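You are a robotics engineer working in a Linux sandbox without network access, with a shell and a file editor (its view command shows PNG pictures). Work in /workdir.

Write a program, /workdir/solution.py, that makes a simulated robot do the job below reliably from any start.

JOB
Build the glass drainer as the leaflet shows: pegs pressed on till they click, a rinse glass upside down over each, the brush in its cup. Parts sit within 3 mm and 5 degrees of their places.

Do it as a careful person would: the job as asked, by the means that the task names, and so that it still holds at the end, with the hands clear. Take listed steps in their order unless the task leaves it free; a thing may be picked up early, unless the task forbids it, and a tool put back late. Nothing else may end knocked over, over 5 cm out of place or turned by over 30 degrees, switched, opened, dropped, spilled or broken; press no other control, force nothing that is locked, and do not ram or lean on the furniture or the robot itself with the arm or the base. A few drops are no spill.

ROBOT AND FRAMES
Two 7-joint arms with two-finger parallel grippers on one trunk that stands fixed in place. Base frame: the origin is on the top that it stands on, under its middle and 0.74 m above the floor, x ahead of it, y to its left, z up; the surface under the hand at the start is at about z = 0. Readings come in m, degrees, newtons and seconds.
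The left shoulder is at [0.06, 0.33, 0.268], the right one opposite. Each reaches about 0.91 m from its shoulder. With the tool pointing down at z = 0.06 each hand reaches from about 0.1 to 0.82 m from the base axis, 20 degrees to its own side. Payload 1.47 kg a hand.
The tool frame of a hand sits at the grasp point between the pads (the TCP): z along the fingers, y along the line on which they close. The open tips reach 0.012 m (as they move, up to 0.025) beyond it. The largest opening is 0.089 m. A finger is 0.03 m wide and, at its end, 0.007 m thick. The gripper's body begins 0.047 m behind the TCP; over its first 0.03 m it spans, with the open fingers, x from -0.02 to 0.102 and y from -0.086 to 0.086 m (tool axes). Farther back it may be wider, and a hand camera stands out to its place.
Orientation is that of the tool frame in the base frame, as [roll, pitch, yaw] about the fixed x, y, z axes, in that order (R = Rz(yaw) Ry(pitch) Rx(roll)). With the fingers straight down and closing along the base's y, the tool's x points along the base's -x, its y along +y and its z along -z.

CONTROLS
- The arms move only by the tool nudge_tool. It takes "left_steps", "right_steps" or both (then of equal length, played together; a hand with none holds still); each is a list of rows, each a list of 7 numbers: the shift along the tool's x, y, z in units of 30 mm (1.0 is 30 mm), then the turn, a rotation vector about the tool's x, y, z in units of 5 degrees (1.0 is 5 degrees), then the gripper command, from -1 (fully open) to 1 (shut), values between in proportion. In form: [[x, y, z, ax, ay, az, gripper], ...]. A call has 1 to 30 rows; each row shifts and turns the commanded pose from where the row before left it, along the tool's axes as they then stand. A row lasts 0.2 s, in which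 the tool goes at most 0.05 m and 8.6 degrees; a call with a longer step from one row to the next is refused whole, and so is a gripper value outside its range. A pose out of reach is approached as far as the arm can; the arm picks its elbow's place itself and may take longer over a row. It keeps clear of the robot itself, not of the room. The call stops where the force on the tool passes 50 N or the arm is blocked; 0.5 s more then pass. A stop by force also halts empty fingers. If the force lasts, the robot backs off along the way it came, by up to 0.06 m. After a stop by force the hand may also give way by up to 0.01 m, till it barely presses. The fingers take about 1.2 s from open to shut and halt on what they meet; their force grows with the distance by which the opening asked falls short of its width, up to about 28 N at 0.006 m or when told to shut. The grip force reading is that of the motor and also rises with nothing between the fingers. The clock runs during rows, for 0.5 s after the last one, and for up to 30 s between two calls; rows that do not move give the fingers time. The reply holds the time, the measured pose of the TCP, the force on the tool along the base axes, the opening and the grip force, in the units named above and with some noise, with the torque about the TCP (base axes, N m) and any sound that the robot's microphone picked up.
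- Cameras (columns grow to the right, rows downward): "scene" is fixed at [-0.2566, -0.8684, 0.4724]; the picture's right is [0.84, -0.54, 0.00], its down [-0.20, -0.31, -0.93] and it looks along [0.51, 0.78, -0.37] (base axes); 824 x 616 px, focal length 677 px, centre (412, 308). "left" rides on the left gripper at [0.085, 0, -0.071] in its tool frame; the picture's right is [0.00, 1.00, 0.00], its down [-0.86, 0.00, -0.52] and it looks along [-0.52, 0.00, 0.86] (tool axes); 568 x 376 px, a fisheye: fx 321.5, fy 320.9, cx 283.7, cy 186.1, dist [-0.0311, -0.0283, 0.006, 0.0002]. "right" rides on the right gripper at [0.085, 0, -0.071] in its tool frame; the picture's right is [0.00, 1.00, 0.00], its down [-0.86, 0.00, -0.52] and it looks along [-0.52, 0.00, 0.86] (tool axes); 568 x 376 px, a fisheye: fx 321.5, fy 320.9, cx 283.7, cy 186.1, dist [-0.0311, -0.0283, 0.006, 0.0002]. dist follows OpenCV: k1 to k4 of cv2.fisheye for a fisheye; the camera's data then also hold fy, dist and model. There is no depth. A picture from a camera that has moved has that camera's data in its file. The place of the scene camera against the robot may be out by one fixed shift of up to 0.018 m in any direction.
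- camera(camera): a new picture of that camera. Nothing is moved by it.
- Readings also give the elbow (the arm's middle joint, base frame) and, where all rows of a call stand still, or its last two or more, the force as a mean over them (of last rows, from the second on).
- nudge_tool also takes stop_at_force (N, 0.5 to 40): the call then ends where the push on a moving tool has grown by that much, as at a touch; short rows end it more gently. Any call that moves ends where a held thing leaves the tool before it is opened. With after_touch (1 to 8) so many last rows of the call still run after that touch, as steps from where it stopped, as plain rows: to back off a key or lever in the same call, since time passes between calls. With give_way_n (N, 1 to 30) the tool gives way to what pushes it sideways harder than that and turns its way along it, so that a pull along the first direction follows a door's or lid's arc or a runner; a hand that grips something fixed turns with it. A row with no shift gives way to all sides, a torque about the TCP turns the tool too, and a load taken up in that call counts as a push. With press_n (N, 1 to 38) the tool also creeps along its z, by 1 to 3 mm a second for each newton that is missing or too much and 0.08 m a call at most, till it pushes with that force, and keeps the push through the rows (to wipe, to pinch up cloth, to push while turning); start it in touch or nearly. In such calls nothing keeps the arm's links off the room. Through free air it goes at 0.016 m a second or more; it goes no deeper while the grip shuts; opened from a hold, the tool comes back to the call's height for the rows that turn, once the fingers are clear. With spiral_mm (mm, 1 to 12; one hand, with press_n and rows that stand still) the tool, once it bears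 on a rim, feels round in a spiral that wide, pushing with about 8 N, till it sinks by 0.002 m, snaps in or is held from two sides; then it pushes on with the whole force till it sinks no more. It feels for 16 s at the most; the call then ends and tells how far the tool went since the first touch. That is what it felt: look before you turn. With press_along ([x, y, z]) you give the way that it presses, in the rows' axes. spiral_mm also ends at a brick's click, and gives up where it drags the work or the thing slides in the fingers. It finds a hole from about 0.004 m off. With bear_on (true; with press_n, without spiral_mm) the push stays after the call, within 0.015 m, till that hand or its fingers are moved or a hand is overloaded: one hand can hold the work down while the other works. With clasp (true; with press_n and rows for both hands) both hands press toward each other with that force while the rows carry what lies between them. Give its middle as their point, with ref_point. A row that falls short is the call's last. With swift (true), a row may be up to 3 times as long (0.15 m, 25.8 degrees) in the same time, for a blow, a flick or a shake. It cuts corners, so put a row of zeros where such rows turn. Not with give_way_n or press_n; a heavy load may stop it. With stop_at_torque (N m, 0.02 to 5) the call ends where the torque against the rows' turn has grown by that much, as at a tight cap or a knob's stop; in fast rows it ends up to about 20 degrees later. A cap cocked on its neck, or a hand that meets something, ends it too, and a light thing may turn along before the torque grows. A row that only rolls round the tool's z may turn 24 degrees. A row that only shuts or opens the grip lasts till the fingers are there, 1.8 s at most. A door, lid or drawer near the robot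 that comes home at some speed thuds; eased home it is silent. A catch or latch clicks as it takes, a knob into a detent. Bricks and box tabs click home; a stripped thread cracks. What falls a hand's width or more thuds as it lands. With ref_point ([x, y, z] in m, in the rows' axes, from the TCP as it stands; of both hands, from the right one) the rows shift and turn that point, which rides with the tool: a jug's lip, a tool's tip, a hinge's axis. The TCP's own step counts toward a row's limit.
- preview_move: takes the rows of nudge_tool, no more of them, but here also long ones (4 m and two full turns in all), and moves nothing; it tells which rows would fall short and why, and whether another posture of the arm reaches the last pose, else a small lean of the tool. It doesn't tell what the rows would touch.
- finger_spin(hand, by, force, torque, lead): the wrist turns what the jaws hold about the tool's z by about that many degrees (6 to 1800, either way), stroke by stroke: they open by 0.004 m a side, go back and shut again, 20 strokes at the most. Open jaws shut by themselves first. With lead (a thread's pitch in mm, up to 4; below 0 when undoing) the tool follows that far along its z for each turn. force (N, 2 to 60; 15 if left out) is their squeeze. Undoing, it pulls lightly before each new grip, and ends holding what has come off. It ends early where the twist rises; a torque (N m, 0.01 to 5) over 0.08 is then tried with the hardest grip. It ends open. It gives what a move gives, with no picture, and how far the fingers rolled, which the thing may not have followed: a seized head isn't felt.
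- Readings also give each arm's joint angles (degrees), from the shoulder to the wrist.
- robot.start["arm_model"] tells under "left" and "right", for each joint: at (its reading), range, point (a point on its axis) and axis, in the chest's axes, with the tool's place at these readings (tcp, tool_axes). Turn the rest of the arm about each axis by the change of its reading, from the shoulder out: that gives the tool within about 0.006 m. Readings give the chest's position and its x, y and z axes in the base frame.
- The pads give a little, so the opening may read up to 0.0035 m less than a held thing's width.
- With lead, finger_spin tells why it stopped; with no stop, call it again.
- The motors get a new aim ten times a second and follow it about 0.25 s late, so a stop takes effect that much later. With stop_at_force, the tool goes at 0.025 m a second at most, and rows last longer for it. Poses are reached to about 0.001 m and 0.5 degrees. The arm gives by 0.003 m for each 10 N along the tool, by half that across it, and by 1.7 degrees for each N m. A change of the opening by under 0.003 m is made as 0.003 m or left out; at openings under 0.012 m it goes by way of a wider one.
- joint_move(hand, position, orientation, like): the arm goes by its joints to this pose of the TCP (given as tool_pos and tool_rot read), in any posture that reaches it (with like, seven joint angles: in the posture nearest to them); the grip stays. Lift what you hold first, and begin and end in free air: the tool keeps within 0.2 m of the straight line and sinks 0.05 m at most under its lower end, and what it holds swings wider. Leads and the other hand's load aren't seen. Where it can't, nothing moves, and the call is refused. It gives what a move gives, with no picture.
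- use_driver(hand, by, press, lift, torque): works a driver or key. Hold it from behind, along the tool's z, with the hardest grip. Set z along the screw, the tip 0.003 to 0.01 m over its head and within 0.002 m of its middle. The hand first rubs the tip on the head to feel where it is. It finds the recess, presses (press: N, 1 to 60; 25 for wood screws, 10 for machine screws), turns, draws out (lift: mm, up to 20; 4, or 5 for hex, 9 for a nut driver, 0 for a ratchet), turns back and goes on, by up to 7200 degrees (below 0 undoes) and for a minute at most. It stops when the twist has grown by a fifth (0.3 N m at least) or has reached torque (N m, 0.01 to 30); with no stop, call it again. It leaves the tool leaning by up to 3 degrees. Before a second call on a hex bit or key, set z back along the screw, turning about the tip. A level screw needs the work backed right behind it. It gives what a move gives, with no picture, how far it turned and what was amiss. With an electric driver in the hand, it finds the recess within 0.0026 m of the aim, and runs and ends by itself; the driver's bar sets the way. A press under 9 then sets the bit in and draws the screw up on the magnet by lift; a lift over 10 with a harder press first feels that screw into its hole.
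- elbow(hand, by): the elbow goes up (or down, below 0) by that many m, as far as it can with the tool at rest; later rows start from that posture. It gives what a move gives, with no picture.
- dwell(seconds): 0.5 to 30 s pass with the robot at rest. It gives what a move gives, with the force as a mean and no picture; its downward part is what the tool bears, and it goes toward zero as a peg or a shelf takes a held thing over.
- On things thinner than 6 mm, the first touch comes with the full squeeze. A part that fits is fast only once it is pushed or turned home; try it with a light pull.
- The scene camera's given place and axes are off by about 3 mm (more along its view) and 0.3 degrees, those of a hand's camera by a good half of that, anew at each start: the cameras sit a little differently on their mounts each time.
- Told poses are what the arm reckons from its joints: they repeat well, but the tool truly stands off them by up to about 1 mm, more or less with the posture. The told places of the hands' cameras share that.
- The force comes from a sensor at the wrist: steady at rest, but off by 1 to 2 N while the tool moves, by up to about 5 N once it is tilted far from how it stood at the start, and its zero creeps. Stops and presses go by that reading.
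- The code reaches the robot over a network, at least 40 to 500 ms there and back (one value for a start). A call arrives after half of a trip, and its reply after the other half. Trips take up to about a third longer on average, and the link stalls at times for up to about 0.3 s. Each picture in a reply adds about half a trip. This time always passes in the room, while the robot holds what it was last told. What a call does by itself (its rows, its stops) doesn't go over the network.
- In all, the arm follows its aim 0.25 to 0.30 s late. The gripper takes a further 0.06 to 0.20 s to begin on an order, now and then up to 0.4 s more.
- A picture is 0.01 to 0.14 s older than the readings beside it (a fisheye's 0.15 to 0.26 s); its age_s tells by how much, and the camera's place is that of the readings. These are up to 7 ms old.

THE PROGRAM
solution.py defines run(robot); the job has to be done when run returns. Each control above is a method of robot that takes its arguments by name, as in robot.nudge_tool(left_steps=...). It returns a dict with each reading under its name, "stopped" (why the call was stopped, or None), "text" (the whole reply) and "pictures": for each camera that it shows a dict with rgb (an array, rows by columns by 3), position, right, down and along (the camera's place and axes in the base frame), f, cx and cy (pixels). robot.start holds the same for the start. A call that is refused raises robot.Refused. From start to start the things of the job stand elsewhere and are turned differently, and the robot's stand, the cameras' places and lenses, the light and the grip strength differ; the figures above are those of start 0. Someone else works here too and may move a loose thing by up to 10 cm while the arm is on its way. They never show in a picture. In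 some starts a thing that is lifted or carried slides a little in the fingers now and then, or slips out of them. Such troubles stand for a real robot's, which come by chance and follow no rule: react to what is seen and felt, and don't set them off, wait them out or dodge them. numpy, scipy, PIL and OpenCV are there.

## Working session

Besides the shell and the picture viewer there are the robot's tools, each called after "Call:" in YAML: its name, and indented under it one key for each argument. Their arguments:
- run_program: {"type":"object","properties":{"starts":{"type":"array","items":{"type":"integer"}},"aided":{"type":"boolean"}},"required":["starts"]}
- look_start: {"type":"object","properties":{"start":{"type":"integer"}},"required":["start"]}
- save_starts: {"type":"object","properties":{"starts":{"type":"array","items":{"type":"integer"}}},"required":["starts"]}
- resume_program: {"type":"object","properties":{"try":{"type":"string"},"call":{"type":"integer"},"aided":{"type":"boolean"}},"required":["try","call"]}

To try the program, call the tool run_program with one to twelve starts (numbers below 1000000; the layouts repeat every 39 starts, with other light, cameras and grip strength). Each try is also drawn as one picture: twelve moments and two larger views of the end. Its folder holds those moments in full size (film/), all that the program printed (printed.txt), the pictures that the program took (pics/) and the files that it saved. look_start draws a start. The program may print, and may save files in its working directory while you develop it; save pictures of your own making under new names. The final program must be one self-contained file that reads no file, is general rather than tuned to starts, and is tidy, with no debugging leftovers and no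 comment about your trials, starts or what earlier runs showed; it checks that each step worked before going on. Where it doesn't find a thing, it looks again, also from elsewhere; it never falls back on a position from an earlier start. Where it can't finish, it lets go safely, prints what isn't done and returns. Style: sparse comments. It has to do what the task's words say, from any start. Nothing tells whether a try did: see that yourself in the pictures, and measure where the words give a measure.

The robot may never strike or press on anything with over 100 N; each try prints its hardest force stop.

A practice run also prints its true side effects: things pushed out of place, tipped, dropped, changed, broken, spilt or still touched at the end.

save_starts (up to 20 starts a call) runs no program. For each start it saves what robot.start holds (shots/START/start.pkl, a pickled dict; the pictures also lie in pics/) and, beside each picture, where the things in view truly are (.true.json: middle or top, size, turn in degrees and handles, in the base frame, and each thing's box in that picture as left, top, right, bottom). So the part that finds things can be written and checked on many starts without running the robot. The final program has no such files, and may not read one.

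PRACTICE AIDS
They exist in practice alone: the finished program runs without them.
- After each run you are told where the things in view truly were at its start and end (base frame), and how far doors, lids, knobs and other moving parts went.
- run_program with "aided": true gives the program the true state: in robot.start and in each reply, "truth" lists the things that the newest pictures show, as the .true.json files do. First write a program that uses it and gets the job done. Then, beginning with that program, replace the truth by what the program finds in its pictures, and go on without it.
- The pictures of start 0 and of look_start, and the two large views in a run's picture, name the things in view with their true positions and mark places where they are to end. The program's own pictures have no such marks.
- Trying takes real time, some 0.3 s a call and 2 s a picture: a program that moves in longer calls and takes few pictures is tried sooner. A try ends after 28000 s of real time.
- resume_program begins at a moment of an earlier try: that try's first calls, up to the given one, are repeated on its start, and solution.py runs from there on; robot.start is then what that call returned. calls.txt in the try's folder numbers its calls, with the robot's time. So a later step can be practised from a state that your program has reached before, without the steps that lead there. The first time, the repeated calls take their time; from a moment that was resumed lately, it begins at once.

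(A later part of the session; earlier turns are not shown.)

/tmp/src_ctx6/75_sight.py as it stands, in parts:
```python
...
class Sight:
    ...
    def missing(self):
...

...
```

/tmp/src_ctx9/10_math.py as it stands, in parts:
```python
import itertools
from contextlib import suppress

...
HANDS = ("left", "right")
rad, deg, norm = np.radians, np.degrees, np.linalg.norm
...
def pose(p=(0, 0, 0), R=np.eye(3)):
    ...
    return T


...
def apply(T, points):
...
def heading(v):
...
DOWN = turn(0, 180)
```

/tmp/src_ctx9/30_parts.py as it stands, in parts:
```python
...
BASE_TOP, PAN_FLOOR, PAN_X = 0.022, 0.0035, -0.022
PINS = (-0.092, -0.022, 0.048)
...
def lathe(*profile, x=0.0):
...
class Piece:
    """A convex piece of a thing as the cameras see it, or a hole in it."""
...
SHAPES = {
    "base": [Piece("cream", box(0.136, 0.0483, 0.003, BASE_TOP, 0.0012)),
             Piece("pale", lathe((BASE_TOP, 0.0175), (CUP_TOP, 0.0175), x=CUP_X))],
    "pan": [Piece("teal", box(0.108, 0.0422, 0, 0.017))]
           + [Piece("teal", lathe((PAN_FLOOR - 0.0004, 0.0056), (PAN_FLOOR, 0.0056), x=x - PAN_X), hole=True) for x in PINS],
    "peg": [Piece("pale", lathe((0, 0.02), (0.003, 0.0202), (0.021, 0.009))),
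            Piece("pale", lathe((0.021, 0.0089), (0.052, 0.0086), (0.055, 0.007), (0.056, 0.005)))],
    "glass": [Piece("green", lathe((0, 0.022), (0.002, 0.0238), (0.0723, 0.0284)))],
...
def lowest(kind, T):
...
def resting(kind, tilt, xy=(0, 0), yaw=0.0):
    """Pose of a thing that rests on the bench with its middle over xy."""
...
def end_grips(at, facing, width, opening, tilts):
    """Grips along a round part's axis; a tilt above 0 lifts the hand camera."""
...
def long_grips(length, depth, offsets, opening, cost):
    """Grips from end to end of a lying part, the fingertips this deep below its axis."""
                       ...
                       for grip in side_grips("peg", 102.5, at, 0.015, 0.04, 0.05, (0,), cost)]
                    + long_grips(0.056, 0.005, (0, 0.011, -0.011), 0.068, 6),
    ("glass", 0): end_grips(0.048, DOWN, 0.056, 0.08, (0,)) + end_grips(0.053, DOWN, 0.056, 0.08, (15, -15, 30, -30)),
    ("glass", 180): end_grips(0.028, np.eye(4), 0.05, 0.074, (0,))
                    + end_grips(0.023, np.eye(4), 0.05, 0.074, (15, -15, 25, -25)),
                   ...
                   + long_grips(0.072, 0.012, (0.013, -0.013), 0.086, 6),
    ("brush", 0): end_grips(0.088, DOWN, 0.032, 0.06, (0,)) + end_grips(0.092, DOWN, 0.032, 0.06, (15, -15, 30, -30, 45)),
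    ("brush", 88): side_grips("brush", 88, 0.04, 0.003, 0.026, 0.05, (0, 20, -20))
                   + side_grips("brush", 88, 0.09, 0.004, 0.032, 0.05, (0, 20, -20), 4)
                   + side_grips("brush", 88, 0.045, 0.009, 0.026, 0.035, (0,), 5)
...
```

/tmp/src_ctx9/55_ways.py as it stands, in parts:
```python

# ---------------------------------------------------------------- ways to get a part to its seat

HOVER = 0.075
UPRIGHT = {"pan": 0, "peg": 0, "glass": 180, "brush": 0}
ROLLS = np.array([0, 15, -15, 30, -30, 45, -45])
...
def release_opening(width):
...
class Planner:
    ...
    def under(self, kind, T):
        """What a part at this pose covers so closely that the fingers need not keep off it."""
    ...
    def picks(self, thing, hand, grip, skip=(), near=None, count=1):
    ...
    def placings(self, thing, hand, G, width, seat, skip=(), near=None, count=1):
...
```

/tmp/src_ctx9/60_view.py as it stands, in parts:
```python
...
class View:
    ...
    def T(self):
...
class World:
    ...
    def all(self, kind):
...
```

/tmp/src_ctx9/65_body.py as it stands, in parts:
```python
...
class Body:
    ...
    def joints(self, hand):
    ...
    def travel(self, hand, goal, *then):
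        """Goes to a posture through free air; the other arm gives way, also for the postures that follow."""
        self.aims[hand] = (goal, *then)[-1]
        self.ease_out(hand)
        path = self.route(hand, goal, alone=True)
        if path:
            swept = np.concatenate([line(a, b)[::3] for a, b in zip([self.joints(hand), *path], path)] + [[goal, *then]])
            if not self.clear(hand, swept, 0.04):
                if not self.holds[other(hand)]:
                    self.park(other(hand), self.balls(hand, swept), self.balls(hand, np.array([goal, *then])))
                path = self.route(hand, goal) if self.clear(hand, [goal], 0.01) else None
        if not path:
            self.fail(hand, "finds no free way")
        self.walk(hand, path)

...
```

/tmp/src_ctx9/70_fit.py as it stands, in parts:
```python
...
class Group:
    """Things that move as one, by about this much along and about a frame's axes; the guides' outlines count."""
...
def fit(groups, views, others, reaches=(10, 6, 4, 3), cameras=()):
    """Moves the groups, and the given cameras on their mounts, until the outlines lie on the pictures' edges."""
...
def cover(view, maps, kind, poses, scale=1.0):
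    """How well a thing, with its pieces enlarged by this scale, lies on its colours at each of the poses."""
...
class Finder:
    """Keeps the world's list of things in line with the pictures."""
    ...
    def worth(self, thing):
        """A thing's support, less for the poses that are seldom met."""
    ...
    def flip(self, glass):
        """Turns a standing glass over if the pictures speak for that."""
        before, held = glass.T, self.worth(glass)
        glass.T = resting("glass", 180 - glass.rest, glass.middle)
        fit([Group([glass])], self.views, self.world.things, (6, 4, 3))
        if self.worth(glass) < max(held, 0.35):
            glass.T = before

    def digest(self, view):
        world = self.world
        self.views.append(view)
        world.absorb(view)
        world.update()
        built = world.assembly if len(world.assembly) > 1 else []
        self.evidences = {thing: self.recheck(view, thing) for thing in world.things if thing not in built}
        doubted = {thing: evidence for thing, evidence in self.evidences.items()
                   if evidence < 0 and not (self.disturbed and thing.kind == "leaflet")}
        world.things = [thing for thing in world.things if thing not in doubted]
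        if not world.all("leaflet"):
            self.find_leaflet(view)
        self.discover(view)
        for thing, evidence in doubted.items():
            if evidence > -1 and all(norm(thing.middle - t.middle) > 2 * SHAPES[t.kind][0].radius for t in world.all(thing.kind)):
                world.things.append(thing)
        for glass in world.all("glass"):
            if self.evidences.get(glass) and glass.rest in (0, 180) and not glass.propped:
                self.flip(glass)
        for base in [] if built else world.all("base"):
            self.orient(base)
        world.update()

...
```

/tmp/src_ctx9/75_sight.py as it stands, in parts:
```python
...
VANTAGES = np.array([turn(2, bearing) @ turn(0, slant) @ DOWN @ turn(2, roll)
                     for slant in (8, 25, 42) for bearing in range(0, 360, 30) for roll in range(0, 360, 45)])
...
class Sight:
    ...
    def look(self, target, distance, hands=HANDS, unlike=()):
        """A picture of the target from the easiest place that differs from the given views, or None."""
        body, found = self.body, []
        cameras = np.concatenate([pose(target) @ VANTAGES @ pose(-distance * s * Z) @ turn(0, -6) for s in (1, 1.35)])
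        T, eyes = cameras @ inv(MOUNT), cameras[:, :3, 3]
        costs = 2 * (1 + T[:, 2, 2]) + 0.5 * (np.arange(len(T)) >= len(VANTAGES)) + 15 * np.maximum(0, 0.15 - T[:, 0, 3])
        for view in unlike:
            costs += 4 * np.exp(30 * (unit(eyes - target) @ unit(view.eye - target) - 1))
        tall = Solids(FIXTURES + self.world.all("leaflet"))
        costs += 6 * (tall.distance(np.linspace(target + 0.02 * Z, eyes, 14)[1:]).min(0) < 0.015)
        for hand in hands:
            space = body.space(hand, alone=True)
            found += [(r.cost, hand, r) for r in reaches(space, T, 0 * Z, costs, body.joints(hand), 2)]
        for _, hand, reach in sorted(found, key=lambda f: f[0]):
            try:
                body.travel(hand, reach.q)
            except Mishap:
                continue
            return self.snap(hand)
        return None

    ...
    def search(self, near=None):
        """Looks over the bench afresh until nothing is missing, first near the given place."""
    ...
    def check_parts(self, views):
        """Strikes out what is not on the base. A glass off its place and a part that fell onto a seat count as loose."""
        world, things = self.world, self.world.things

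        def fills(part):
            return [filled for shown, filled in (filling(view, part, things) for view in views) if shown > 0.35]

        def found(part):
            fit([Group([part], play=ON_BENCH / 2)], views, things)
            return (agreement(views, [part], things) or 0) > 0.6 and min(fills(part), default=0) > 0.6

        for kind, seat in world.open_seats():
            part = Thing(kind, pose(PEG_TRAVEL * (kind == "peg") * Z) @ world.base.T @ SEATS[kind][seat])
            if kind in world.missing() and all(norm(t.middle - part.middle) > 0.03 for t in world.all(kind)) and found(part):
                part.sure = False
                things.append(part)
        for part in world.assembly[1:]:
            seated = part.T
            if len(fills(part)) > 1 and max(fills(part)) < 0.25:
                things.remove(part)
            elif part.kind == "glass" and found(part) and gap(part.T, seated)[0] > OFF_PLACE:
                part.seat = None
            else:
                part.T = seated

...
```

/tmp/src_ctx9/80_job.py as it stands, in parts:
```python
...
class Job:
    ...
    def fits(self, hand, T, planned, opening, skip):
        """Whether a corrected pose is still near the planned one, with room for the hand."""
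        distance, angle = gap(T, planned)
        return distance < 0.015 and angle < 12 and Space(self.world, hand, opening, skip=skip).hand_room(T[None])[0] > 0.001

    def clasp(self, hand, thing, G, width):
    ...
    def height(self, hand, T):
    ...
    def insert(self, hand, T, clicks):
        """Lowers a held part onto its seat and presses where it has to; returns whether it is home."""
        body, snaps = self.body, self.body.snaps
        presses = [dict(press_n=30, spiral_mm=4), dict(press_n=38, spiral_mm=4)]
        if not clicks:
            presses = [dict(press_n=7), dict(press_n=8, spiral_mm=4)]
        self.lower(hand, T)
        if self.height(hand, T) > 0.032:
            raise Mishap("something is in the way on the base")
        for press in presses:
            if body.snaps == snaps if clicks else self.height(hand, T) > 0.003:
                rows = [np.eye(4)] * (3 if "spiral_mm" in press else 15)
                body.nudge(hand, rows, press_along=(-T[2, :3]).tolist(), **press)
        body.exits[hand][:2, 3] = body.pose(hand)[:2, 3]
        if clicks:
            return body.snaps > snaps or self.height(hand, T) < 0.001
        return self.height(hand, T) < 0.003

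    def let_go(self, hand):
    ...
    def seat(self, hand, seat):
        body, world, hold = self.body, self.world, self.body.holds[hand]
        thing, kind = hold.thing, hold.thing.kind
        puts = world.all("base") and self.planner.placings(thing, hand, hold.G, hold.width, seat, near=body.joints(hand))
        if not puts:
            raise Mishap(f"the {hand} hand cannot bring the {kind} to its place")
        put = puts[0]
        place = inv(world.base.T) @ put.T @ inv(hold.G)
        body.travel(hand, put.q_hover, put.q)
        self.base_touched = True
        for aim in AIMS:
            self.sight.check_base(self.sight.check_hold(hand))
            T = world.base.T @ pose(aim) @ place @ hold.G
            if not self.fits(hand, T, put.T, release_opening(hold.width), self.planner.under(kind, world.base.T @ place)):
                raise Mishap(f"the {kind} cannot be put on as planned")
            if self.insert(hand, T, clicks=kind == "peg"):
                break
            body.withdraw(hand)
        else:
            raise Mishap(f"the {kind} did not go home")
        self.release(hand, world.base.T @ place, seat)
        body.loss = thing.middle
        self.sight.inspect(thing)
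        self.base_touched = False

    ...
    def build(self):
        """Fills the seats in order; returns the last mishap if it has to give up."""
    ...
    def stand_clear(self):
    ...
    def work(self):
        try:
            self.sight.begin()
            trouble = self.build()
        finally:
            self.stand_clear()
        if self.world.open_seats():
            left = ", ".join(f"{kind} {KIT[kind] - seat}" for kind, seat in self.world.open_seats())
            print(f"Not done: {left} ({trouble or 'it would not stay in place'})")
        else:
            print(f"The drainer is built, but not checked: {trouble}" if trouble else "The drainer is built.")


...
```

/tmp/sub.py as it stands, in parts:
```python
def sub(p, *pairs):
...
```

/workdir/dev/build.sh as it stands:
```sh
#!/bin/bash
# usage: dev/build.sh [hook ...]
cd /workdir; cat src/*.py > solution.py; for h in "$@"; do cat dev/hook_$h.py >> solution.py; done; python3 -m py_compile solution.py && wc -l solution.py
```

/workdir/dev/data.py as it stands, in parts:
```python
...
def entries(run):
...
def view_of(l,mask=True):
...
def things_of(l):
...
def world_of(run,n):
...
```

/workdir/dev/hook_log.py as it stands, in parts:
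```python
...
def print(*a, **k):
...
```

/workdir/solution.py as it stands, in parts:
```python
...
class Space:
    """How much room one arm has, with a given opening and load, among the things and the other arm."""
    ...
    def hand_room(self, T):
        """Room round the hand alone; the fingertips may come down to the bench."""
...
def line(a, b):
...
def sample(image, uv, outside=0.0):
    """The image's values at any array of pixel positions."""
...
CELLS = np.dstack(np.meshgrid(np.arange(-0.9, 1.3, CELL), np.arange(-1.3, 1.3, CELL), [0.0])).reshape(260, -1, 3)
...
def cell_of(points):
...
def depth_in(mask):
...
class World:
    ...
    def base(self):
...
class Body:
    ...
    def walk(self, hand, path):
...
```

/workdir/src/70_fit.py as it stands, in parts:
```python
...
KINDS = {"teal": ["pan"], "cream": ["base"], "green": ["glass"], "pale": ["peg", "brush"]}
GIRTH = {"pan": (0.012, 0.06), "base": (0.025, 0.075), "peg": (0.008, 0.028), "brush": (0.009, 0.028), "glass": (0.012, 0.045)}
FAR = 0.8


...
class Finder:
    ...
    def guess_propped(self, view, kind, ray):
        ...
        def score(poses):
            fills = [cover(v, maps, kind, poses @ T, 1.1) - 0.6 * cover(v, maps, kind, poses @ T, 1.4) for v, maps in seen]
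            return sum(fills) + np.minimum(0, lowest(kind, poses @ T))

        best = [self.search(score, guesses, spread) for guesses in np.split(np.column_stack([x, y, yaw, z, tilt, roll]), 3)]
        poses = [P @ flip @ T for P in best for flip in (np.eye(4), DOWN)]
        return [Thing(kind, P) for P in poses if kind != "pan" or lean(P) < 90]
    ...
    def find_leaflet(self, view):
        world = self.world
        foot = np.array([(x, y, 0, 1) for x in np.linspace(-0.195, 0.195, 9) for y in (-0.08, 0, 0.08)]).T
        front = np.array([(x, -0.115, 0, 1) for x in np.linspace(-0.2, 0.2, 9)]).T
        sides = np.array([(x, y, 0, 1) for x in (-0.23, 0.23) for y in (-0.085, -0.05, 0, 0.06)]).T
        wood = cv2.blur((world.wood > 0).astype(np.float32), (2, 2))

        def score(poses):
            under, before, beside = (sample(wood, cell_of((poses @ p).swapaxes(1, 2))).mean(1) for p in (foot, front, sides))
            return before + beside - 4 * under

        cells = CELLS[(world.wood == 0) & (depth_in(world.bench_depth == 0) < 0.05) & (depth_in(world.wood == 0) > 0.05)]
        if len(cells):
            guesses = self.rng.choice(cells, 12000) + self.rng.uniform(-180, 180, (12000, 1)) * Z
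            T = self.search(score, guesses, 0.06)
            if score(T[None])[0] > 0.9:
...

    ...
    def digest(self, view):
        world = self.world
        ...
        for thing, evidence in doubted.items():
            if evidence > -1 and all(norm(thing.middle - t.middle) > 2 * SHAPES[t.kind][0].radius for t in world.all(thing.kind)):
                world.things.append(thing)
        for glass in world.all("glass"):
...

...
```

```bash
cd /workdir/dev && cat > t42.py <<'E'
from fake import *
for run,n in (('029_start27',347),('029_start27',330),('029_start27',407)):
    w=world_of(run,n); P=Planner(w); peg=[t for t in w.all('peg') if t.seat is None][0]
    for d in (.005,.0035,.002,.001):
        print(run,n,d,[(round(r.cost,1),ROLLS[r.index]) for g in long_grips(0.056,d,(0,.011,-.011,.014,-.014),.066,7) for h in HANDS for r in P.picks(peg,h,g)])
E
python3 t42.py; cd ..; grep -n -B8 -A3 -E "did not close|stopped short|did not get" runs/029_start{1,29}/dev.txt | cut -c1-260
```

```text
029_start27 347 0.005 []
029_start27 347 0.0035 [(np.float64(8.8), np.int64(-15)), (np.float64(8.2), np.int64(-15))]
029_start27 347 0.002 [(np.float64(8.5), np.int64(-15)), (np.float64(8.3), np.int64(-15))]
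029_start27 347 0.001 []
029_start27 330 0.005 []
029_start27 330 0.0035 [(np.float64(10.2), np.int64(-15))]
029_start27 330 0.002 [(np.float64(8.4), np.int64(-15)), (np.float64(8.2), np.int64(-15))]
029_start27 330 0.001 []
029_start27 407 0.005 []
029_start27 407 0.0035 []
029_start27 407 0.002 [(np.float64(8.7), np.int64(-15)), (np.float64(8.5), np.int64(-15))]
029_start27 407 0.001 []
runs/029_start1/dev.txt-120-  #437 inspect match 0.83 err[-0.3, 0.3, -15.0] -0.0deg
runs/029_start1/dev.txt-121-#449 searched 3 ba[0.361,0.205] le[0.632,0.09] gl[0.174,0.279] gl[0.11,0.214] br[0.157,-0.033] gl86[0.126,-0.217] missing []
runs/029_start1/dev.txt-122-== #449 t853 advance ('glass', 2)
runs/029_start1/dev.txt-123-  way left glass [ 0.126 -0.217  0.026] tilt 15 second cost 1.1
runs/029_start1/dev.txt-124-  #457 confirm glass ev 0.54 moved 4.4 2.7deg err[0.8, -6.3, 0.1] tilt 86/86
runs/029_start1/dev.txt-125-  #460 confirm glass ev 0.55 moved 0.5 0.6deg err[0.9, -6.5, 0.1] tilt 86/86
runs/029_start1/dev.txt-126-  #462 t888 clasp glass 0.0512 [ 0.125 -0.2    0.035]
runs/029_start1/dev.txt-127-  #474 hold glass moved [0.0, 0.0, 0.0] 0.0deg err[1.4, -2.4, 1.1] tilt 122/55 was err[1.4, -2.4, 1.1] tilt 122/55
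runs/029_start1/dev.txt:128:MISHAP the right fingers did not close on the glass
runs/029_start1/dev.txt-129-  #476 t910 clasp glass 0.0567 [ 0.204 -0.037  0.21 ]
runs/029_start1/dev.txt-130-  #486 hold glass moved [-0.8, 0.0, -2.2] 1.6deg err[-2.9, -1.3, 2.4] tilt 88/87 was err[-2.1, -1.1, 0.3] tilt 86/87
runs/029_start1/dev.txt-131-#490 t930 nudge l lower<set_down {'stop_at_force': 3} p[0.3199, -0.0552, 0.037] F[0.5, -0.2, 0.0] w0.0512 stopped in row 3 (left hand): touch
--
runs/029_start29/dev.txt-143-  inserted False 3.9
runs/029_start29/dev.txt-144-  #529 hold glass moved [-0.3, -0.1, 0.6] 0.4deg err[0.1, 0.1, 2.5] tilt 179/180 was err[0.1, -0.1, 3.2] tilt 180/180
runs/029_start29/dev.txt-145-  #529 base moved [0.0, -0.0, 0.0] 0.0deg match 0.94 err[-1.1, 1.5, -15.0] 0.1deg
runs/029_start29/dev.txt-146-#533 t1118 nudge l lower<insert {'stop_at_force': 3} p[0.4281, -0.2691, 0.1009] F[0.5, 0.0, 0.7] w0.0481 stopped in row 4 (left hand): touch
runs/029_start29/dev.txt-147-  lowered 3.2
runs/029_start29/dev.txt-148-#534 t1122 nudge l insert<seat {'press_n': 7} p[0.4282, -0.2694, 0.1008] F[-0.5, 1.3, 6.4] w0.0481 
runs/029_start29/dev.txt-149-#535 t1139 nudge l insert<seat {'press_n': 8, 'spiral_mm': 4} p[0.4277, -0.2698, 0.1009] F[-1.0, -0.8, 7.8] w0.0481 the left tool went since the first touch: [-0.0009, -0.0006, -0.0001]
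runs/029_start29/dev.txt-150-  inserted False 3.2
runs/029_start29/dev.txt:151:MISHAP the left arm stopped short
runs/029_start29/dev.txt-152-  #539 eased left [  0. -32.  31.] 0.002 -> 0.038
runs/029_start29/dev.txt-153-  #546 hold glass moved [-1.4, 0.1, 2.0] 0.1deg err[0.4, -0.2, -0.0] tilt 180/180 was err[-0.5, -0.1, 2.3] tilt 180/180
runs/029_start29/dev.txt-154-#550 t1163 nudge l lower<set_down {'stop_at_force': 3} p[0.2058, -0.0413, 0.0751] F[-0.4, 0.2, 0.9] w0.0481 stopped in row 7 (left hand): touch
--
runs/029_start29/dev.txt-200-  #713 hold glass moved [-0.8, 0.0, 1.6] 0.0deg err[-1.0, 0.7, 0.7] tilt 128/128 was err[-2.7, 1.2, 0.7] tilt 128/128
runs/029_start29/dev.txt-201-  #715 t1468 clasp glass 0.0496 [ 0.407 -0.053  0.183]
runs/029_start29/dev.txt-202-TEST DROP glass [ 0.361 -0.085  0.191] lean 143
runs/029_start29/dev.txt-203-#727 t1485 nudge l w_swing<travel  p[0.3776, -0.0791, 0.2159] F[-1.4, -0.2, 0.6] w0.0619 heard: thud
runs/029_start29/dev.txt-204-MISHAP the glass slipped from the left hand
runs/029_start29/dev.txt-205-== #733 t1494 advance ('glass', 0)
runs/029_start29/dev.txt-206-  way right glass [ 0.361 -0.044  0.026] tilt 0 second cost 0.0
runs/029_start29/dev.txt-207-#740 POSTURE OFF 0.115 [[106.0, -47.0, -42.0, 21.0, 49.0, 139.0, -120.0], [78.0, -34.0, -17.0, 25.0, 44.0, 154.0, -141.0]]
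runs/029_start29/dev.txt:208:MISHAP the right arm did not get where it was sent
runs/029_start29/dev.txt-209-== #742 t1518 advance ('glass', 0)
runs/029_start29/dev.txt-210-  way left glass [ 0.361 -0.044  0.026] tilt 0 second cost 0.0
runs/029_start29/dev.txt-211-MISHAP the left arm does not find the glass where it was
```

```bash
cd /workdir; sed -n 124,175p runs/029_start29/dev.txt | cut -c1-230; sed -n 208,222p runs/029_start29/dev.txt | cut -c1-230;  grep -h -A0 "inserted" runs/02[2479]_*/dev.txt | awk '{print $2, int($3+100)-100}' | sort | uniq -c
```

```text
  way right glass [ 0.76  -0.305  0.036] tilt 0 second cost 1.5
  #462 confirm glass ev 0.99 moved 1.4 0.0deg err[-0.0, 0.1, 0.0] tilt 0/0
  #465 confirm glass ev 0.98 moved 0.3 0.0deg err[-0.2, 0.3, 0.0] tilt 0/0
  #467 t989 clasp glass 0.056 [ 0.758 -0.306  0.07 ]
TEST DROP glass [ 0.66  -0.263  0.134] lean 18
MISHAP the glass slipped from the right hand
== #477 t1003 advance ('glass', 2)
  way right glass [ 0.471 -0.536  0.036] tilt 0 second cost 1.5
  #482 confirm glass ev 0.99 moved 0.3 0.0deg err[-0.1, 0.7, 0.0] tilt 0/0
  #485 confirm glass ev 0.89 moved 0.2 0.0deg err[0.0, 0.6, 0.0] tilt 0/0
  #487 t1028 clasp glass 0.0564 [ 0.471 -0.537  0.07 ]
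  #504 hold glass moved [-0.2, 0.0, -0.0] 0.1deg err[-0.4, -0.6, 0.3] tilt 105/105 was err[-0.3, -0.4, 0.3] tilt 105/105
  #506 t1060 clasp glass 0.0492 [ 0.234 -0.029  0.24 ]
  #520 hold glass moved [1.2, -0.2, 1.0] 0.5deg err[0.6, 0.1, 3.1] tilt 179/178 was err[-0.2, 1.3, 3.8] tilt 180/178
  #520 base moved [-0.5, 0.3, 0.0] 0.1deg match 0.93 err[-1.1, 1.5, -15.0] 0.1deg
#524 t1087 nudge l lower<insert {'stop_at_force': 3} p[0.4269, -0.2672, 0.1013] F[0.7, -0.2, 0.7] w0.0481 stopped in row 4 (left hand): touch
  lowered 4.2
#525 t1090 nudge l insert<seat {'press_n': 7} p[0.4274, -0.2675, 0.1009] F[-0.3, 1.4, 6.2] w0.0481 
#526 t1108 nudge l insert<seat {'press_n': 8, 'spiral_mm': 4} p[0.4288, -0.2673, 0.101] F[-1.5, 2.4, 8.1] w0.0481 the left tool went since the first touch: [0.0014, 0.0001, 0.0]
  inserted False 3.9
  #529 hold glass moved [-0.3, -0.1, 0.6] 0.4deg err[0.1, 0.1, 2.5] tilt 179/180 was err[0.1, -0.1, 3.2] tilt 180/180
  #529 base moved [0.0, -0.0, 0.0] 0.0deg match 0.94 err[-1.1, 1.5, -15.0] 0.1deg
#533 t1118 nudge l lower<insert {'stop_at_force': 3} p[0.4281, -0.2691, 0.1009] F[0.5, 0.0, 0.7] w0.0481 stopped in row 4 (left hand): touch
  lowered 3.2
#534 t1122 nudge l insert<seat {'press_n': 7} p[0.4282, -0.2694, 0.1008] F[-0.5, 1.3, 6.4] w0.0481 
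#535 t1139 nudge l insert<seat {'press_n': 8, 'spiral_mm': 4} p[0.4277, -0.2698, 0.1009] F[-1.0, -0.8, 7.8] w0.0481 the left tool went since the first touch: [-0.0009, -0.0006, -0.0001]
  inserted False 3.2
MISHAP the left arm stopped short
  #539 eased left [  0. -32.  31.] 0.002 -> 0.038
  #546 hold glass moved [-1.4, 0.1, 2.0] 0.1deg err[0.4, -0.2, -0.0] tilt 180/180 was err[-0.5, -0.1, 2.3] tilt 180/180
#550 t1163 nudge l lower<set_down {'stop_at_force': 3} p[0.2058, -0.0413, 0.0751] F[-0.4, 0.2, 0.9] w0.0481 stopped in row 7 (left hand): touch
  lowered 0.3
  #562 inspect match 0.85 err[0.1, 0.8, -15.0] 0.1deg
== #562 t1178 advance ('glass', 2)
  way left glass [ 0.202 -0.046  0.036] tilt 0 second cost 0.0
MISHAP the left arm does not find the glass where it was
  #569 confirm glass ev -0.50 moved 0.0 0.0deg err[3.3, -6.8, 0.0] tilt 0/180
== #569 t1197 advance ('glass', 2)
  way right glass [ 0.199 -0.037  0.035] tilt 0  cost 0.0
  #577 confirm glass ev 0.91 moved 2.9 0.0deg err[-1.2, -0.8, -1.5] tilt 180/180
  #580 confirm glass ev 0.88 moved 0.7 0.0deg err[-1.7, -1.2, -1.5] tilt 180/180
  #582 t1224 clasp glass 0.0507 [ 0.198 -0.04   0.065]
  #589 hold glass moved [0.6, 0.0, 0.0] 0.5deg err[-1.4, 0.6, 0.4] tilt 179/180 was err[-1.9, 1.0, 0.5] tilt 180/180
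  #589 base moved [-1.2, -0.6, 0.0] 0.0deg match 0.93 err[-1.1, 0.1, -15.0] 0.0deg
#593 t1243 nudge r lower<insert {'stop_at_force': 3} p[0.4296, -0.2739, 0.0944] F[-1.4, 0.2, -0.3] w0.0492 stopped in row 6 (right hand): touch
  lowered 2.2
  inserted True 2.2
  #601 inspect match 0.86 err[-0.7, -0.0, -15.0] 0.1deg g2 [1.0, 0.2] true [1.4, -0.0]
== #601 t1253 advance ('glass', 1)
  way right glass [ 0.688 -0.348  0.028] tilt 0 second cost 0.0
  #607 confirm glass ev 0.97 moved 1.0 0.1deg err[-0.5, -0.4, 1.5] tilt 86/86
  #610 confirm glass ev 0.94 moved 0.3 0.4deg err[-0.4, -0.2, 1.5] tilt 86/86
MISHAP the right arm did not get where it was sent
== #742 t1518 advance ('glass', 0)
  way left glass [ 0.361 -0.044  0.026] tilt 0 second cost 0.0
MISHAP the left arm does not find the glass where it was
  #749 confirm glass ev -0.50 moved 0.0 0.0deg err[-1.0, -3.7, 0.1] tilt 86/86
== #749 t1535 advance ('glass', 0)
  way left glass [ 0.362 -0.04   0.026] tilt 0 second cost 0.2
  #754 confirm glass ev 0.98 moved 0.8 0.6deg err[0.7, 0.3, 0.1] tilt 86/86
  #757 confirm glass ev 0.98 moved 0.5 0.1deg err[0.8, 0.7, 0.1] tilt 86/86
  #759 t1559 clasp glass 0.0557 [ 0.355 -0.058  0.036]
  #772 hold glass moved [4.0, -0.1, -1.3] 0.7deg err[-2.0, -0.6, 0.0] tilt 127/126 was err[1.0, -1.9, 2.7] tilt 127/126
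  #774 t1585 clasp glass 0.0503 [0.358 0.012 0.154]
  #787 hold glass moved [-0.4, 0.1, 0.3] 0.2deg err[0.3, 0.2, 0.8] tilt 180/179 was err[0.7, -0.1, 1.1] tilt 180/179
  #787 base moved [-0.6, -0.3, 0.0] 0.0deg match 0.89 err[-1.0, 0.3, -15.0] 0.0deg
#791 t1614 nudge r lower<insert {'stop_at_force': 3} p[0.3311, -0.1749, 0.0943] F[-1.9, 0.3, -0.7] w0.0503 stopped in row 4 (right hand): touch
    250  0
      2 False 21
      1 False 28
      2 False 3
      1 False 4
     50 True -1
     17 True -2
      8 True -3
      1 True -4
     84 True 0
     53 True 1
     32 True 2
```

```bash
cd /workdir && cat > /tmp/e3.py <<'E'
import sys; sys.path.insert(0,'/tmp')
from sub import *
sub('/workdir/src/30_parts.py',('''                    + long_grips(0.056, 0.005, (0, 0.011, -0.011), 0.068, 6),
''','''                    + long_grips(0.056, 0.005, (0, 0.011, -0.011), 0.068, 6)
                    + long_grips(0.056, 0.002, (0, 0.011, -0.011), 0.066, 7),
'''))
sub('/workdir/src/80_job.py',('''        for press in presses:
            if body.snaps == snaps if clicks else self.height(hand, T) > 0.003:
''','''        for press, proud in zip(presses, (0.003, 0.006)):
            if body.snaps == snaps if clicks else self.height(hand, T) > proud:
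'''),('''        return self.height(hand, T) < 0.003
''','''        return self.height(hand, T) < 0.006
'''))
sub('/workdir/src/70_fit.py',('''        """Turns a standing glass over if the pictures speak for that."""
        before, held = glass.T, self.worth(glass)
        glass.T = resting("glass", 180 - glass.rest, glass.middle)
''','''        """Turns a glass end for end if the pictures speak for that."""
        before, held = glass.T, self.worth(glass)
        tilt = glass.rest if glass.has_heading else 180 - glass.rest
        glass.T = resting("glass", tilt, glass.middle, heading(-glass.T[:3, 2]))
'''),('''            if self.evidences.get(glass) and glass.rest in (0, 180) and not glass.propped:
''','''            if self.evidences.get(glass) and not glass.propped:
'''))
E
python3 /tmp/e3.py; cd dev; cat > t43.py <<'E'
from data import *
# lying glasses: does flip pick the true direction in confirm views?
import re
for run in sorted(glob.glob('/workdir/runs/02[79]_*')):
    run=os.path.basename(run)
    if run=='027_start37': continue
    L=entries(run); ns=sorted(int(re.findall(r'\d+',os.path.basename(f))[0]) for f in glob.glob(f'/workdir/runs/{run}/state_*'))
    for a,b,c in zip(L,L[1:],L[2:]):
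        if 'confirm' in a['who'] and 'confirm' in b['who']:
            va,vb=view_of(a),view_of(b); th=things_of(b); tcp=vb.body.pose(vb.hand)[:3,3]
            g=min(th,key=lambda t:norm(t.middle-tcp))
            if g.kind!='glass' or g.rest!=86 or g.propped: continue
            w=world_of(run,max(n for n in ns if n<=a['n'])); w.things=th; F=Finder(w); F.views=[va,vb]; F.disturbed=True
            fit([Group([g])],F.views,th); w0=F.worth(g); T0=g.T
            g.T=resting('glass',86,g.middle,heading(-g.T[:3,2])); fit([Group([g])],F.views,th,(6,4,3)); w1=F.worth(g)
            tr=[t for t in b['truth'] if t['name']=='rinse glass']; tr=min(tr,key=lambda t:norm(t['centre']-g.middle))
            e=lambda T:norm((apply(T,.036*Z)-tr['centre'])[:2])*1000
            print(run,b['n'],'held %.2f err %.1f  flipped %.2f err %.1f'%(w0,e(T0),w1,e(g.T)),flush=True)
E
python3 t43.py
```

```text
027_start2 512 held 1.62 err 1.2  flipped 0.97 err 4.1
027_start2 580 held 1.37 err 0.6  flipped 0.00 err 4.1
027_start2 611 held 1.74 err 0.8  flipped 0.00 err 3.8
027_start2 638 held 1.68 err 0.8  flipped 0.55 err 3.6
027_start2 641 held 1.71 err 1.0  flipped 0.57 err 3.4
027_start2 675 held 0.71 err 0.6  flipped 0.00 err 7.3
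027_start2 704 held 1.73 err 0.3  flipped 0.00 err 4.5
027_start38 676 held 1.25 err 0.6  flipped 0.00 err 5.4
027_start38 726 held 1.73 err 0.4  flipped 0.00 err 4.0
027_start38 770 held 1.72 err 0.6  flipped 0.00 err 4.5
029_start1 460 held 0.96 err 6.5  flipped 1.37 err 2.4
029_start1 632 held 1.69 err 0.4  flipped 0.00 err 3.5
029_start1 658 held 1.72 err 0.3  flipped 0.00 err 4.1
029_start1 700 held 1.48 err 1.4  flipped 0.00 err 4.0
029_start1 727 held 1.40 err 0.3  flipped 0.00 err 4.8
029_start1 754 held 1.72 err 2.2  flipped 0.00 err 4.0
029_start29 610 held 1.68 err 0.6  flipped 0.00 err 3.8
029_start29 702 held 1.20 err 0.4  flipped 0.82 err 3.4
029_start29 754 held 1.54 err 0.3  flipped 0.00 err 3.9
029_start29 757 held 1.71 err 0.9  flipped 0.00 err 3.7
029_start35 491 held 1.72 err 0.9  flipped 0.00 err 5.1
029_start35 540 held 1.01 err 1.4  flipped 0.00 err 7.4
029_start35 578 held 1.68 err 1.4  flipped 0.00 err 4.1
029_start35 640 held 1.07 err 0.2  flipped 0.95 err 2.8
029_start37 643 held 1.68 err 0.2  flipped 0.00 err 4.6
029_start37 693 held 1.11 err 1.1  flipped 0.81 err 3.9
```

```bash
cd /workdir && cat runs/029_start1/printed.txt | head; python3 - <<'E'
import re,glob,numpy as np
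est=[];tru=[]
for r in sorted(glob.glob('/workdir/runs/02[2479]_*')):
    ls=[l for l in open(r+'/dev.txt') if 'inspect match' in l and ' g' in l]
    for l in ls:
        for m in re.finditer(r'g(\d) \[([-\d.]+), ([-\d.]+)\] true \[([-\d.]+), ([-\d.]+)\]',l):
            v=list(map(float,m.groups())); 
            if l is ls[-1]: tru.append(np.hypot(v[3],v[4]))
            est.append((np.hypot(v[1],v[2]),np.hypot(v[3],v[4]),np.hypot(v[1]-v[3],v[2]-v[4])))
tru=np.array(tru); est=np.array(est)
print(len(tru),np.histogram(tru,[0,.5,1.1,1.5,2.1,2.5,2.9,3.1,9])[0]); print(est.mean(0),est.max(0), np.percentile(est[:,2],[50,90,99]))
print(est[est[:,1]>2.2].round(1).tolist())
E
grep -l "unseated" runs/02[2479]_*/dev.txt
```

```text
The drainer is built.
SEATED 8 calls 824 pictures 128 wall 3608 cpu 458
89 [32 41 13  1  2  0  0  0]
[0.84483395 0.73531813 0.64126351] [2.84604989 2.28254244 2.596151  ] [0.58309519 1.07703296 1.94233205]
[[1.6, 2.3, 0.7], [1.9, 2.3, 0.4], [2.4, 2.3, 0.2], [1.4, 2.2, 0.9], [1.2, 2.2, 1.1], [1.7, 2.2, 0.6], [1.5, 2.2, 0.8]]
runs/024_start34/dev.txt
```

```bash
cd /workdir && dev/build.sh && awk 'length>120{print FILENAME": "FNR": "length}' src/*.py; python3 -m pyflakes solution.py 2>&1 | head; python3 - <<'E'
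import re,ast,collections
s=open('/workdir/solution.py').read(); t=ast.parse(s)
names=collections.Counter(re.findall(r'[A-Za-z_]\w*',s))
for n in ast.walk(t):
    if isinstance(n,(ast.FunctionDef,ast.ClassDef)) and names[n.name]<2: print('def',n.name)
    if isinstance(n,ast.Name) and isinstance(n.ctx,ast.Store) and names[n.id]<2: print('var',n.id)
    if isinstance(n,ast.Attribute) and isinstance(n.ctx,ast.Store) and names[n.attr]<2: print('attr',n.attr)
    if isinstance(n,ast.FunctionDef):
        used={m.id for m in ast.walk(n) if isinstance(m,ast.Name) and isinstance(m.ctx,ast.Load)}
        for a in n.args.args:
            if a.arg not in used: print('arg',n.name,a.arg)
        for m in ast.walk(n):
            if isinstance(m,ast.Name) and isinstance(m.ctx,ast.Store) and m.id not in used and m.id!='_': print('local',n.name,m.id)
E
grep -n "#" solution.py | grep -v -- "-----"; grep -n -B2 -A1 -- "^# -----" solution.py | grep -v "^--" | cut -c1-60 | head -80
```

```text
2111 solution.py
src/30_parts.py: 66: 125
src/30_parts.py: 220: 122
src/65_body.py: 151: 121
src/70_fit.py: 134: 127
src/70_fit.py: 222: 123
src/70_fit.py: 225: 124
src/70_fit.py: 282: 125
src/70_fit.py: 285: 121
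src/70_fit.py: 352: 130
src/75_sight.py: 28: 121
src/75_sight.py: 142: 121
src/75_sight.py: 154: 125
src/80_job.py: 18: 124
src/80_job.py: 132: 121
src/80_job.py: 142: 122
python3.13: No module named pyflakes
def run
263:# Solids that the arms keep off: pose, half sizes, and the radius added round the z axis.
282:# Balls (x, y, z, radius) that stand for a thing while it is carried.
291:# The ways in which a thing can rest on the bench, as its lean in degrees.
294:# Where the parts go, in the base's frame and in the leaflet's order.
417:# Capsules of the right arm (link, end, end, radius); the left arm is its mirror image.
556:        # Over the first joint's axis joint_move may come out in another posture.
966:        # Shade and glare on the bench move its chroma along a line; green is the way off that line.
1475:            filled *= 1.5  # the bench shows through it
1791:        # A small shift is as likely the camera's error as a slide.
12-
13-
14:# -------------------------------------------------------
15-
92-
93-
94:# -------------------------------------------------------
95-
187-
188-
189:# ------------------------------------------------------
190-
334-
335-
336:# ------------------------------------------------------
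337-
413-
414-
415:# ------------------------------------------------------
416-
558-
559-
560:# ------------------------------------------------------
561-
710-    return np.linspace(a, b, count + 1)[1:]
711-
712:# ------------------------------------------------------
713-
903-
904-
905:# ------------------------------------------------------
906-
1022-
1023-
1024:# -----------------------------------------------------
1025-
1124-
1125-
1126:# -----------------------------------------------------
1127-
1308-
1309-
1310:# -----------------------------------------------------
1311-
1436-
1437-
1438:# -----------------------------------------------------
1439-
1672-
1673-
1674:# -----------------------------------------------------
1675-
1855-
1856-
1857:# -----------------------------------------------------
1858-
```

```bash
cd /workdir && cat > /tmp/e4.py <<'E'
import sys; sys.path.insert(0,'/tmp')
from sub import *
S='/workdir/src/'
sub(S+'10_math.py',('''import itertools
''','''"""Builds the glass drainer: the pan on the base, three pegs, a glass over each, and the brush in its cup.

The hand cameras survey the bench, and the kit's shapes are fitted to their pictures. Each part is then looked at
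again, taken, turned if need be (by a stop on the bench or a hand-over), seated by feel and checked by sight.
Whatever goes amiss raises a Mishap, after which the hands are freed and the parts are looked for afresh.
"""
import itertools
'''))
sub(S+'30_parts.py',('''           + [Piece("teal", lathe((PAN_FLOOR - 0.0004, 0.0056), (PAN_FLOOR, 0.0056), x=x - PAN_X), hole=True) for x in PINS],
''','''           + [Piece("teal", lathe((PAN_FLOOR - 0.0004, 0.0056), (PAN_FLOOR, 0.0056), x=x - PAN_X), hole=True)
              for x in PINS],
'''),('''    ("brush", 0): end_grips(0.088, DOWN, 0.032, 0.06, (0,)) + end_grips(0.092, DOWN, 0.032, 0.06, (15, -15, 30, -30, 45)),
''','''    ("brush", 0): end_grips(0.088, DOWN, 0.032, 0.06, (0,))
                  + end_grips(0.092, DOWN, 0.032, 0.06, (15, -15, 30, -30, 45)),
'''))
sub(S+'55_ways.py',('''
# ---------------------------------------------------------------- ways''','''

# ---------------------------------------------------------------- ways'''))
sub(S+'65_body.py',('''            swept = np.concatenate([line(a, b)[::3] for a, b in zip([self.joints(hand), *path], path)] + [[goal, *then]])
''','''            lines = [line(a, b)[::3] for a, b in zip([self.joints(hand), *path], path)]
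            swept = np.concatenate([*lines, [goal, *then]])
'''))
sub(S+'70_fit.py',('''GIRTH = {"pan": (0.012, 0.06), "base": (0.025, 0.075), "peg": (0.008, 0.028), "brush": (0.009, 0.028), "glass": (0.012, 0.045)}
''','''GIRTH = {"pan": (0.012, 0.06), "base": (0.025, 0.075), "peg": (0.008, 0.028), "brush": (0.009, 0.028),
         "glass": (0.012, 0.045)}
'''),('''            fills = [cover(v, maps, kind, poses @ T, 1.1) - 0.6 * cover(v, maps, kind, poses @ T, 1.4) for v, maps in seen]
            return sum(fills) + np.minimum(0, lowest(kind, poses @ T))

        best = [self.search(score, guesses, spread) for guesses in np.split(np.column_stack([x, y, yaw, z, tilt, roll]), 3)]
''','''            at = poses @ T
            fills = [cover(v, maps, kind, at, 1.1) - 0.6 * cover(v, maps, kind, at, 1.4) for v, maps in seen]
            return sum(fills) + np.minimum(0, lowest(kind, at))

        guesses = np.column_stack([x, y, yaw, z, tilt, roll])
        best = [self.search(score, third, spread) for third in np.split(guesses, 3)]
'''),('''            under, before, beside = (sample(wood, cell_of((poses @ p).swapaxes(1, 2))).mean(1) for p in (foot, front, sides))
''','''            under, before, beside = (sample(wood, cell_of((poses @ points).swapaxes(1, 2))).mean(1)
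                                     for points in (foot, front, sides))
'''),('''        cells = CELLS[(world.wood == 0) & (depth_in(world.bench_depth == 0) < 0.05) & (depth_in(world.wood == 0) > 0.05)]
''','''        cells = CELLS[(depth_in(world.bench_depth == 0) < 0.05) & (depth_in(world.wood == 0) > 0.05)]
'''),('''            if evidence > -1 and all(norm(thing.middle - t.middle) > 2 * SHAPES[t.kind][0].radius for t in world.all(thing.kind)):
''','''            size = 2 * SHAPES[thing.kind][0].radius
            if evidence > -1 and all(norm(thing.middle - t.middle) > size for t in world.all(thing.kind)):
'''))
sub(S+'75_sight.py',('''        costs = 2 * (1 + T[:, 2, 2]) + 0.5 * (np.arange(len(T)) >= len(VANTAGES)) + 15 * np.maximum(0, 0.15 - T[:, 0, 3])
''','''        costs = 2 * (1 + T[:, 2, 2]) + np.repeat([0, 0.5], len(VANTAGES)) + 15 * np.maximum(0, 0.15 - T[:, 0, 3])
'''),('''        """Strikes out what is not on the base. A glass off its place and a part that fell onto a seat count as loose."""
''','''        """Strikes out what is not on the base. A glass off its place or a part fallen onto a seat counts as loose."""
'''),('''            if kind in world.missing() and all(norm(t.middle - part.middle) > 0.03 for t in world.all(kind)) and found(part):
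''','''            unknown = kind in world.missing() and all(norm(t.middle - part.middle) > 0.03 for t in world.all(kind))
            if unknown and found(part):
'''))
sub(S+'80_job.py',('''        return distance < 0.015 and angle < 12 and Space(self.world, hand, opening, skip=skip).hand_room(T[None])[0] > 0.001
''','''        room = Space(self.world, hand, opening, skip=skip).hand_room(T[None])[0]
        return distance < 0.015 and angle < 12 and room > 0.001
'''),('''        puts = world.all("base") and self.planner.placings(thing, hand, hold.G, hold.width, seat, near=body.joints(hand))
''','''        near = body.joints(hand)
        puts = world.all("base") and self.planner.placings(thing, hand, hold.G, hold.width, seat, near=near)
'''),('''            if not self.fits(hand, T, put.T, release_opening(hold.width), self.planner.under(kind, world.base.T @ place)):
''','''            under = self.planner.under(kind, world.base.T @ place)
            if not self.fits(hand, T, put.T, release_opening(hold.width), under):
'''),('''            trouble = self.build()
        finally:
            self.stand_clear()
''','''            trouble = self.build()
        except Exception as error:
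            trouble = repr(error)
        self.stand_clear()
'''))
E
python3 /tmp/e4.py; dev/build.sh; awk 'length>120{print FILENAME": "FNR": "length}' src/*.py; tail -45 solution.py
```

```text
2131 solution.py
            except Mishap as mishap:
                failures, trouble = failures + 1, mishap
            if len(self.world.open_seats()) < fewest:
                failures, fewest = 0, len(self.world.open_seats())
                self.world.refused.clear()
        return trouble

    def let_down(self, hand):
        """Lowers a held part straight down until it bears, and leaves it there."""
        body = self.body
        body.exits[hand] = T = body.pose(hand)
        body.slide(hand, pose(-T[2, 3] * Z) @ T, pace=0.015, stop_at_force=4)
        if body.holds[hand]:
            self.let_go(hand)
        body.withdraw(hand)

    def stand_clear(self):
        body = self.body
        for _ in range(3):
            with suppress(Mishap):
                self.free_hands()
        for hand in HANDS:
            with suppress(Mishap):
                if body.holds[hand]:
                    self.let_down(hand)
                parts = np.array([(*thing.middle, 0.06) for thing in self.world.assembly]).reshape(-1, 4)
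                if ball_gaps(body.balls(hand), parts).min(initial=1) < 0.08:
                    body.park(hand, parts, parts)

    def work(self):
        try:
            self.sight.begin()
            trouble = self.build()
        except Exception as error:
            trouble = repr(error)
        self.stand_clear()
        if self.world.open_seats():
            left = ", ".join(f"{kind} {KIT[kind] - seat}" for kind, seat in self.world.open_seats())
            print(f"Not done: {left} ({trouble or 'it would not stay in place'})")
        else:
            print(f"The drainer is built, but not checked: {trouble}" if trouble else "The drainer is built.")


def run(robot):
    Job(robot).work()
```

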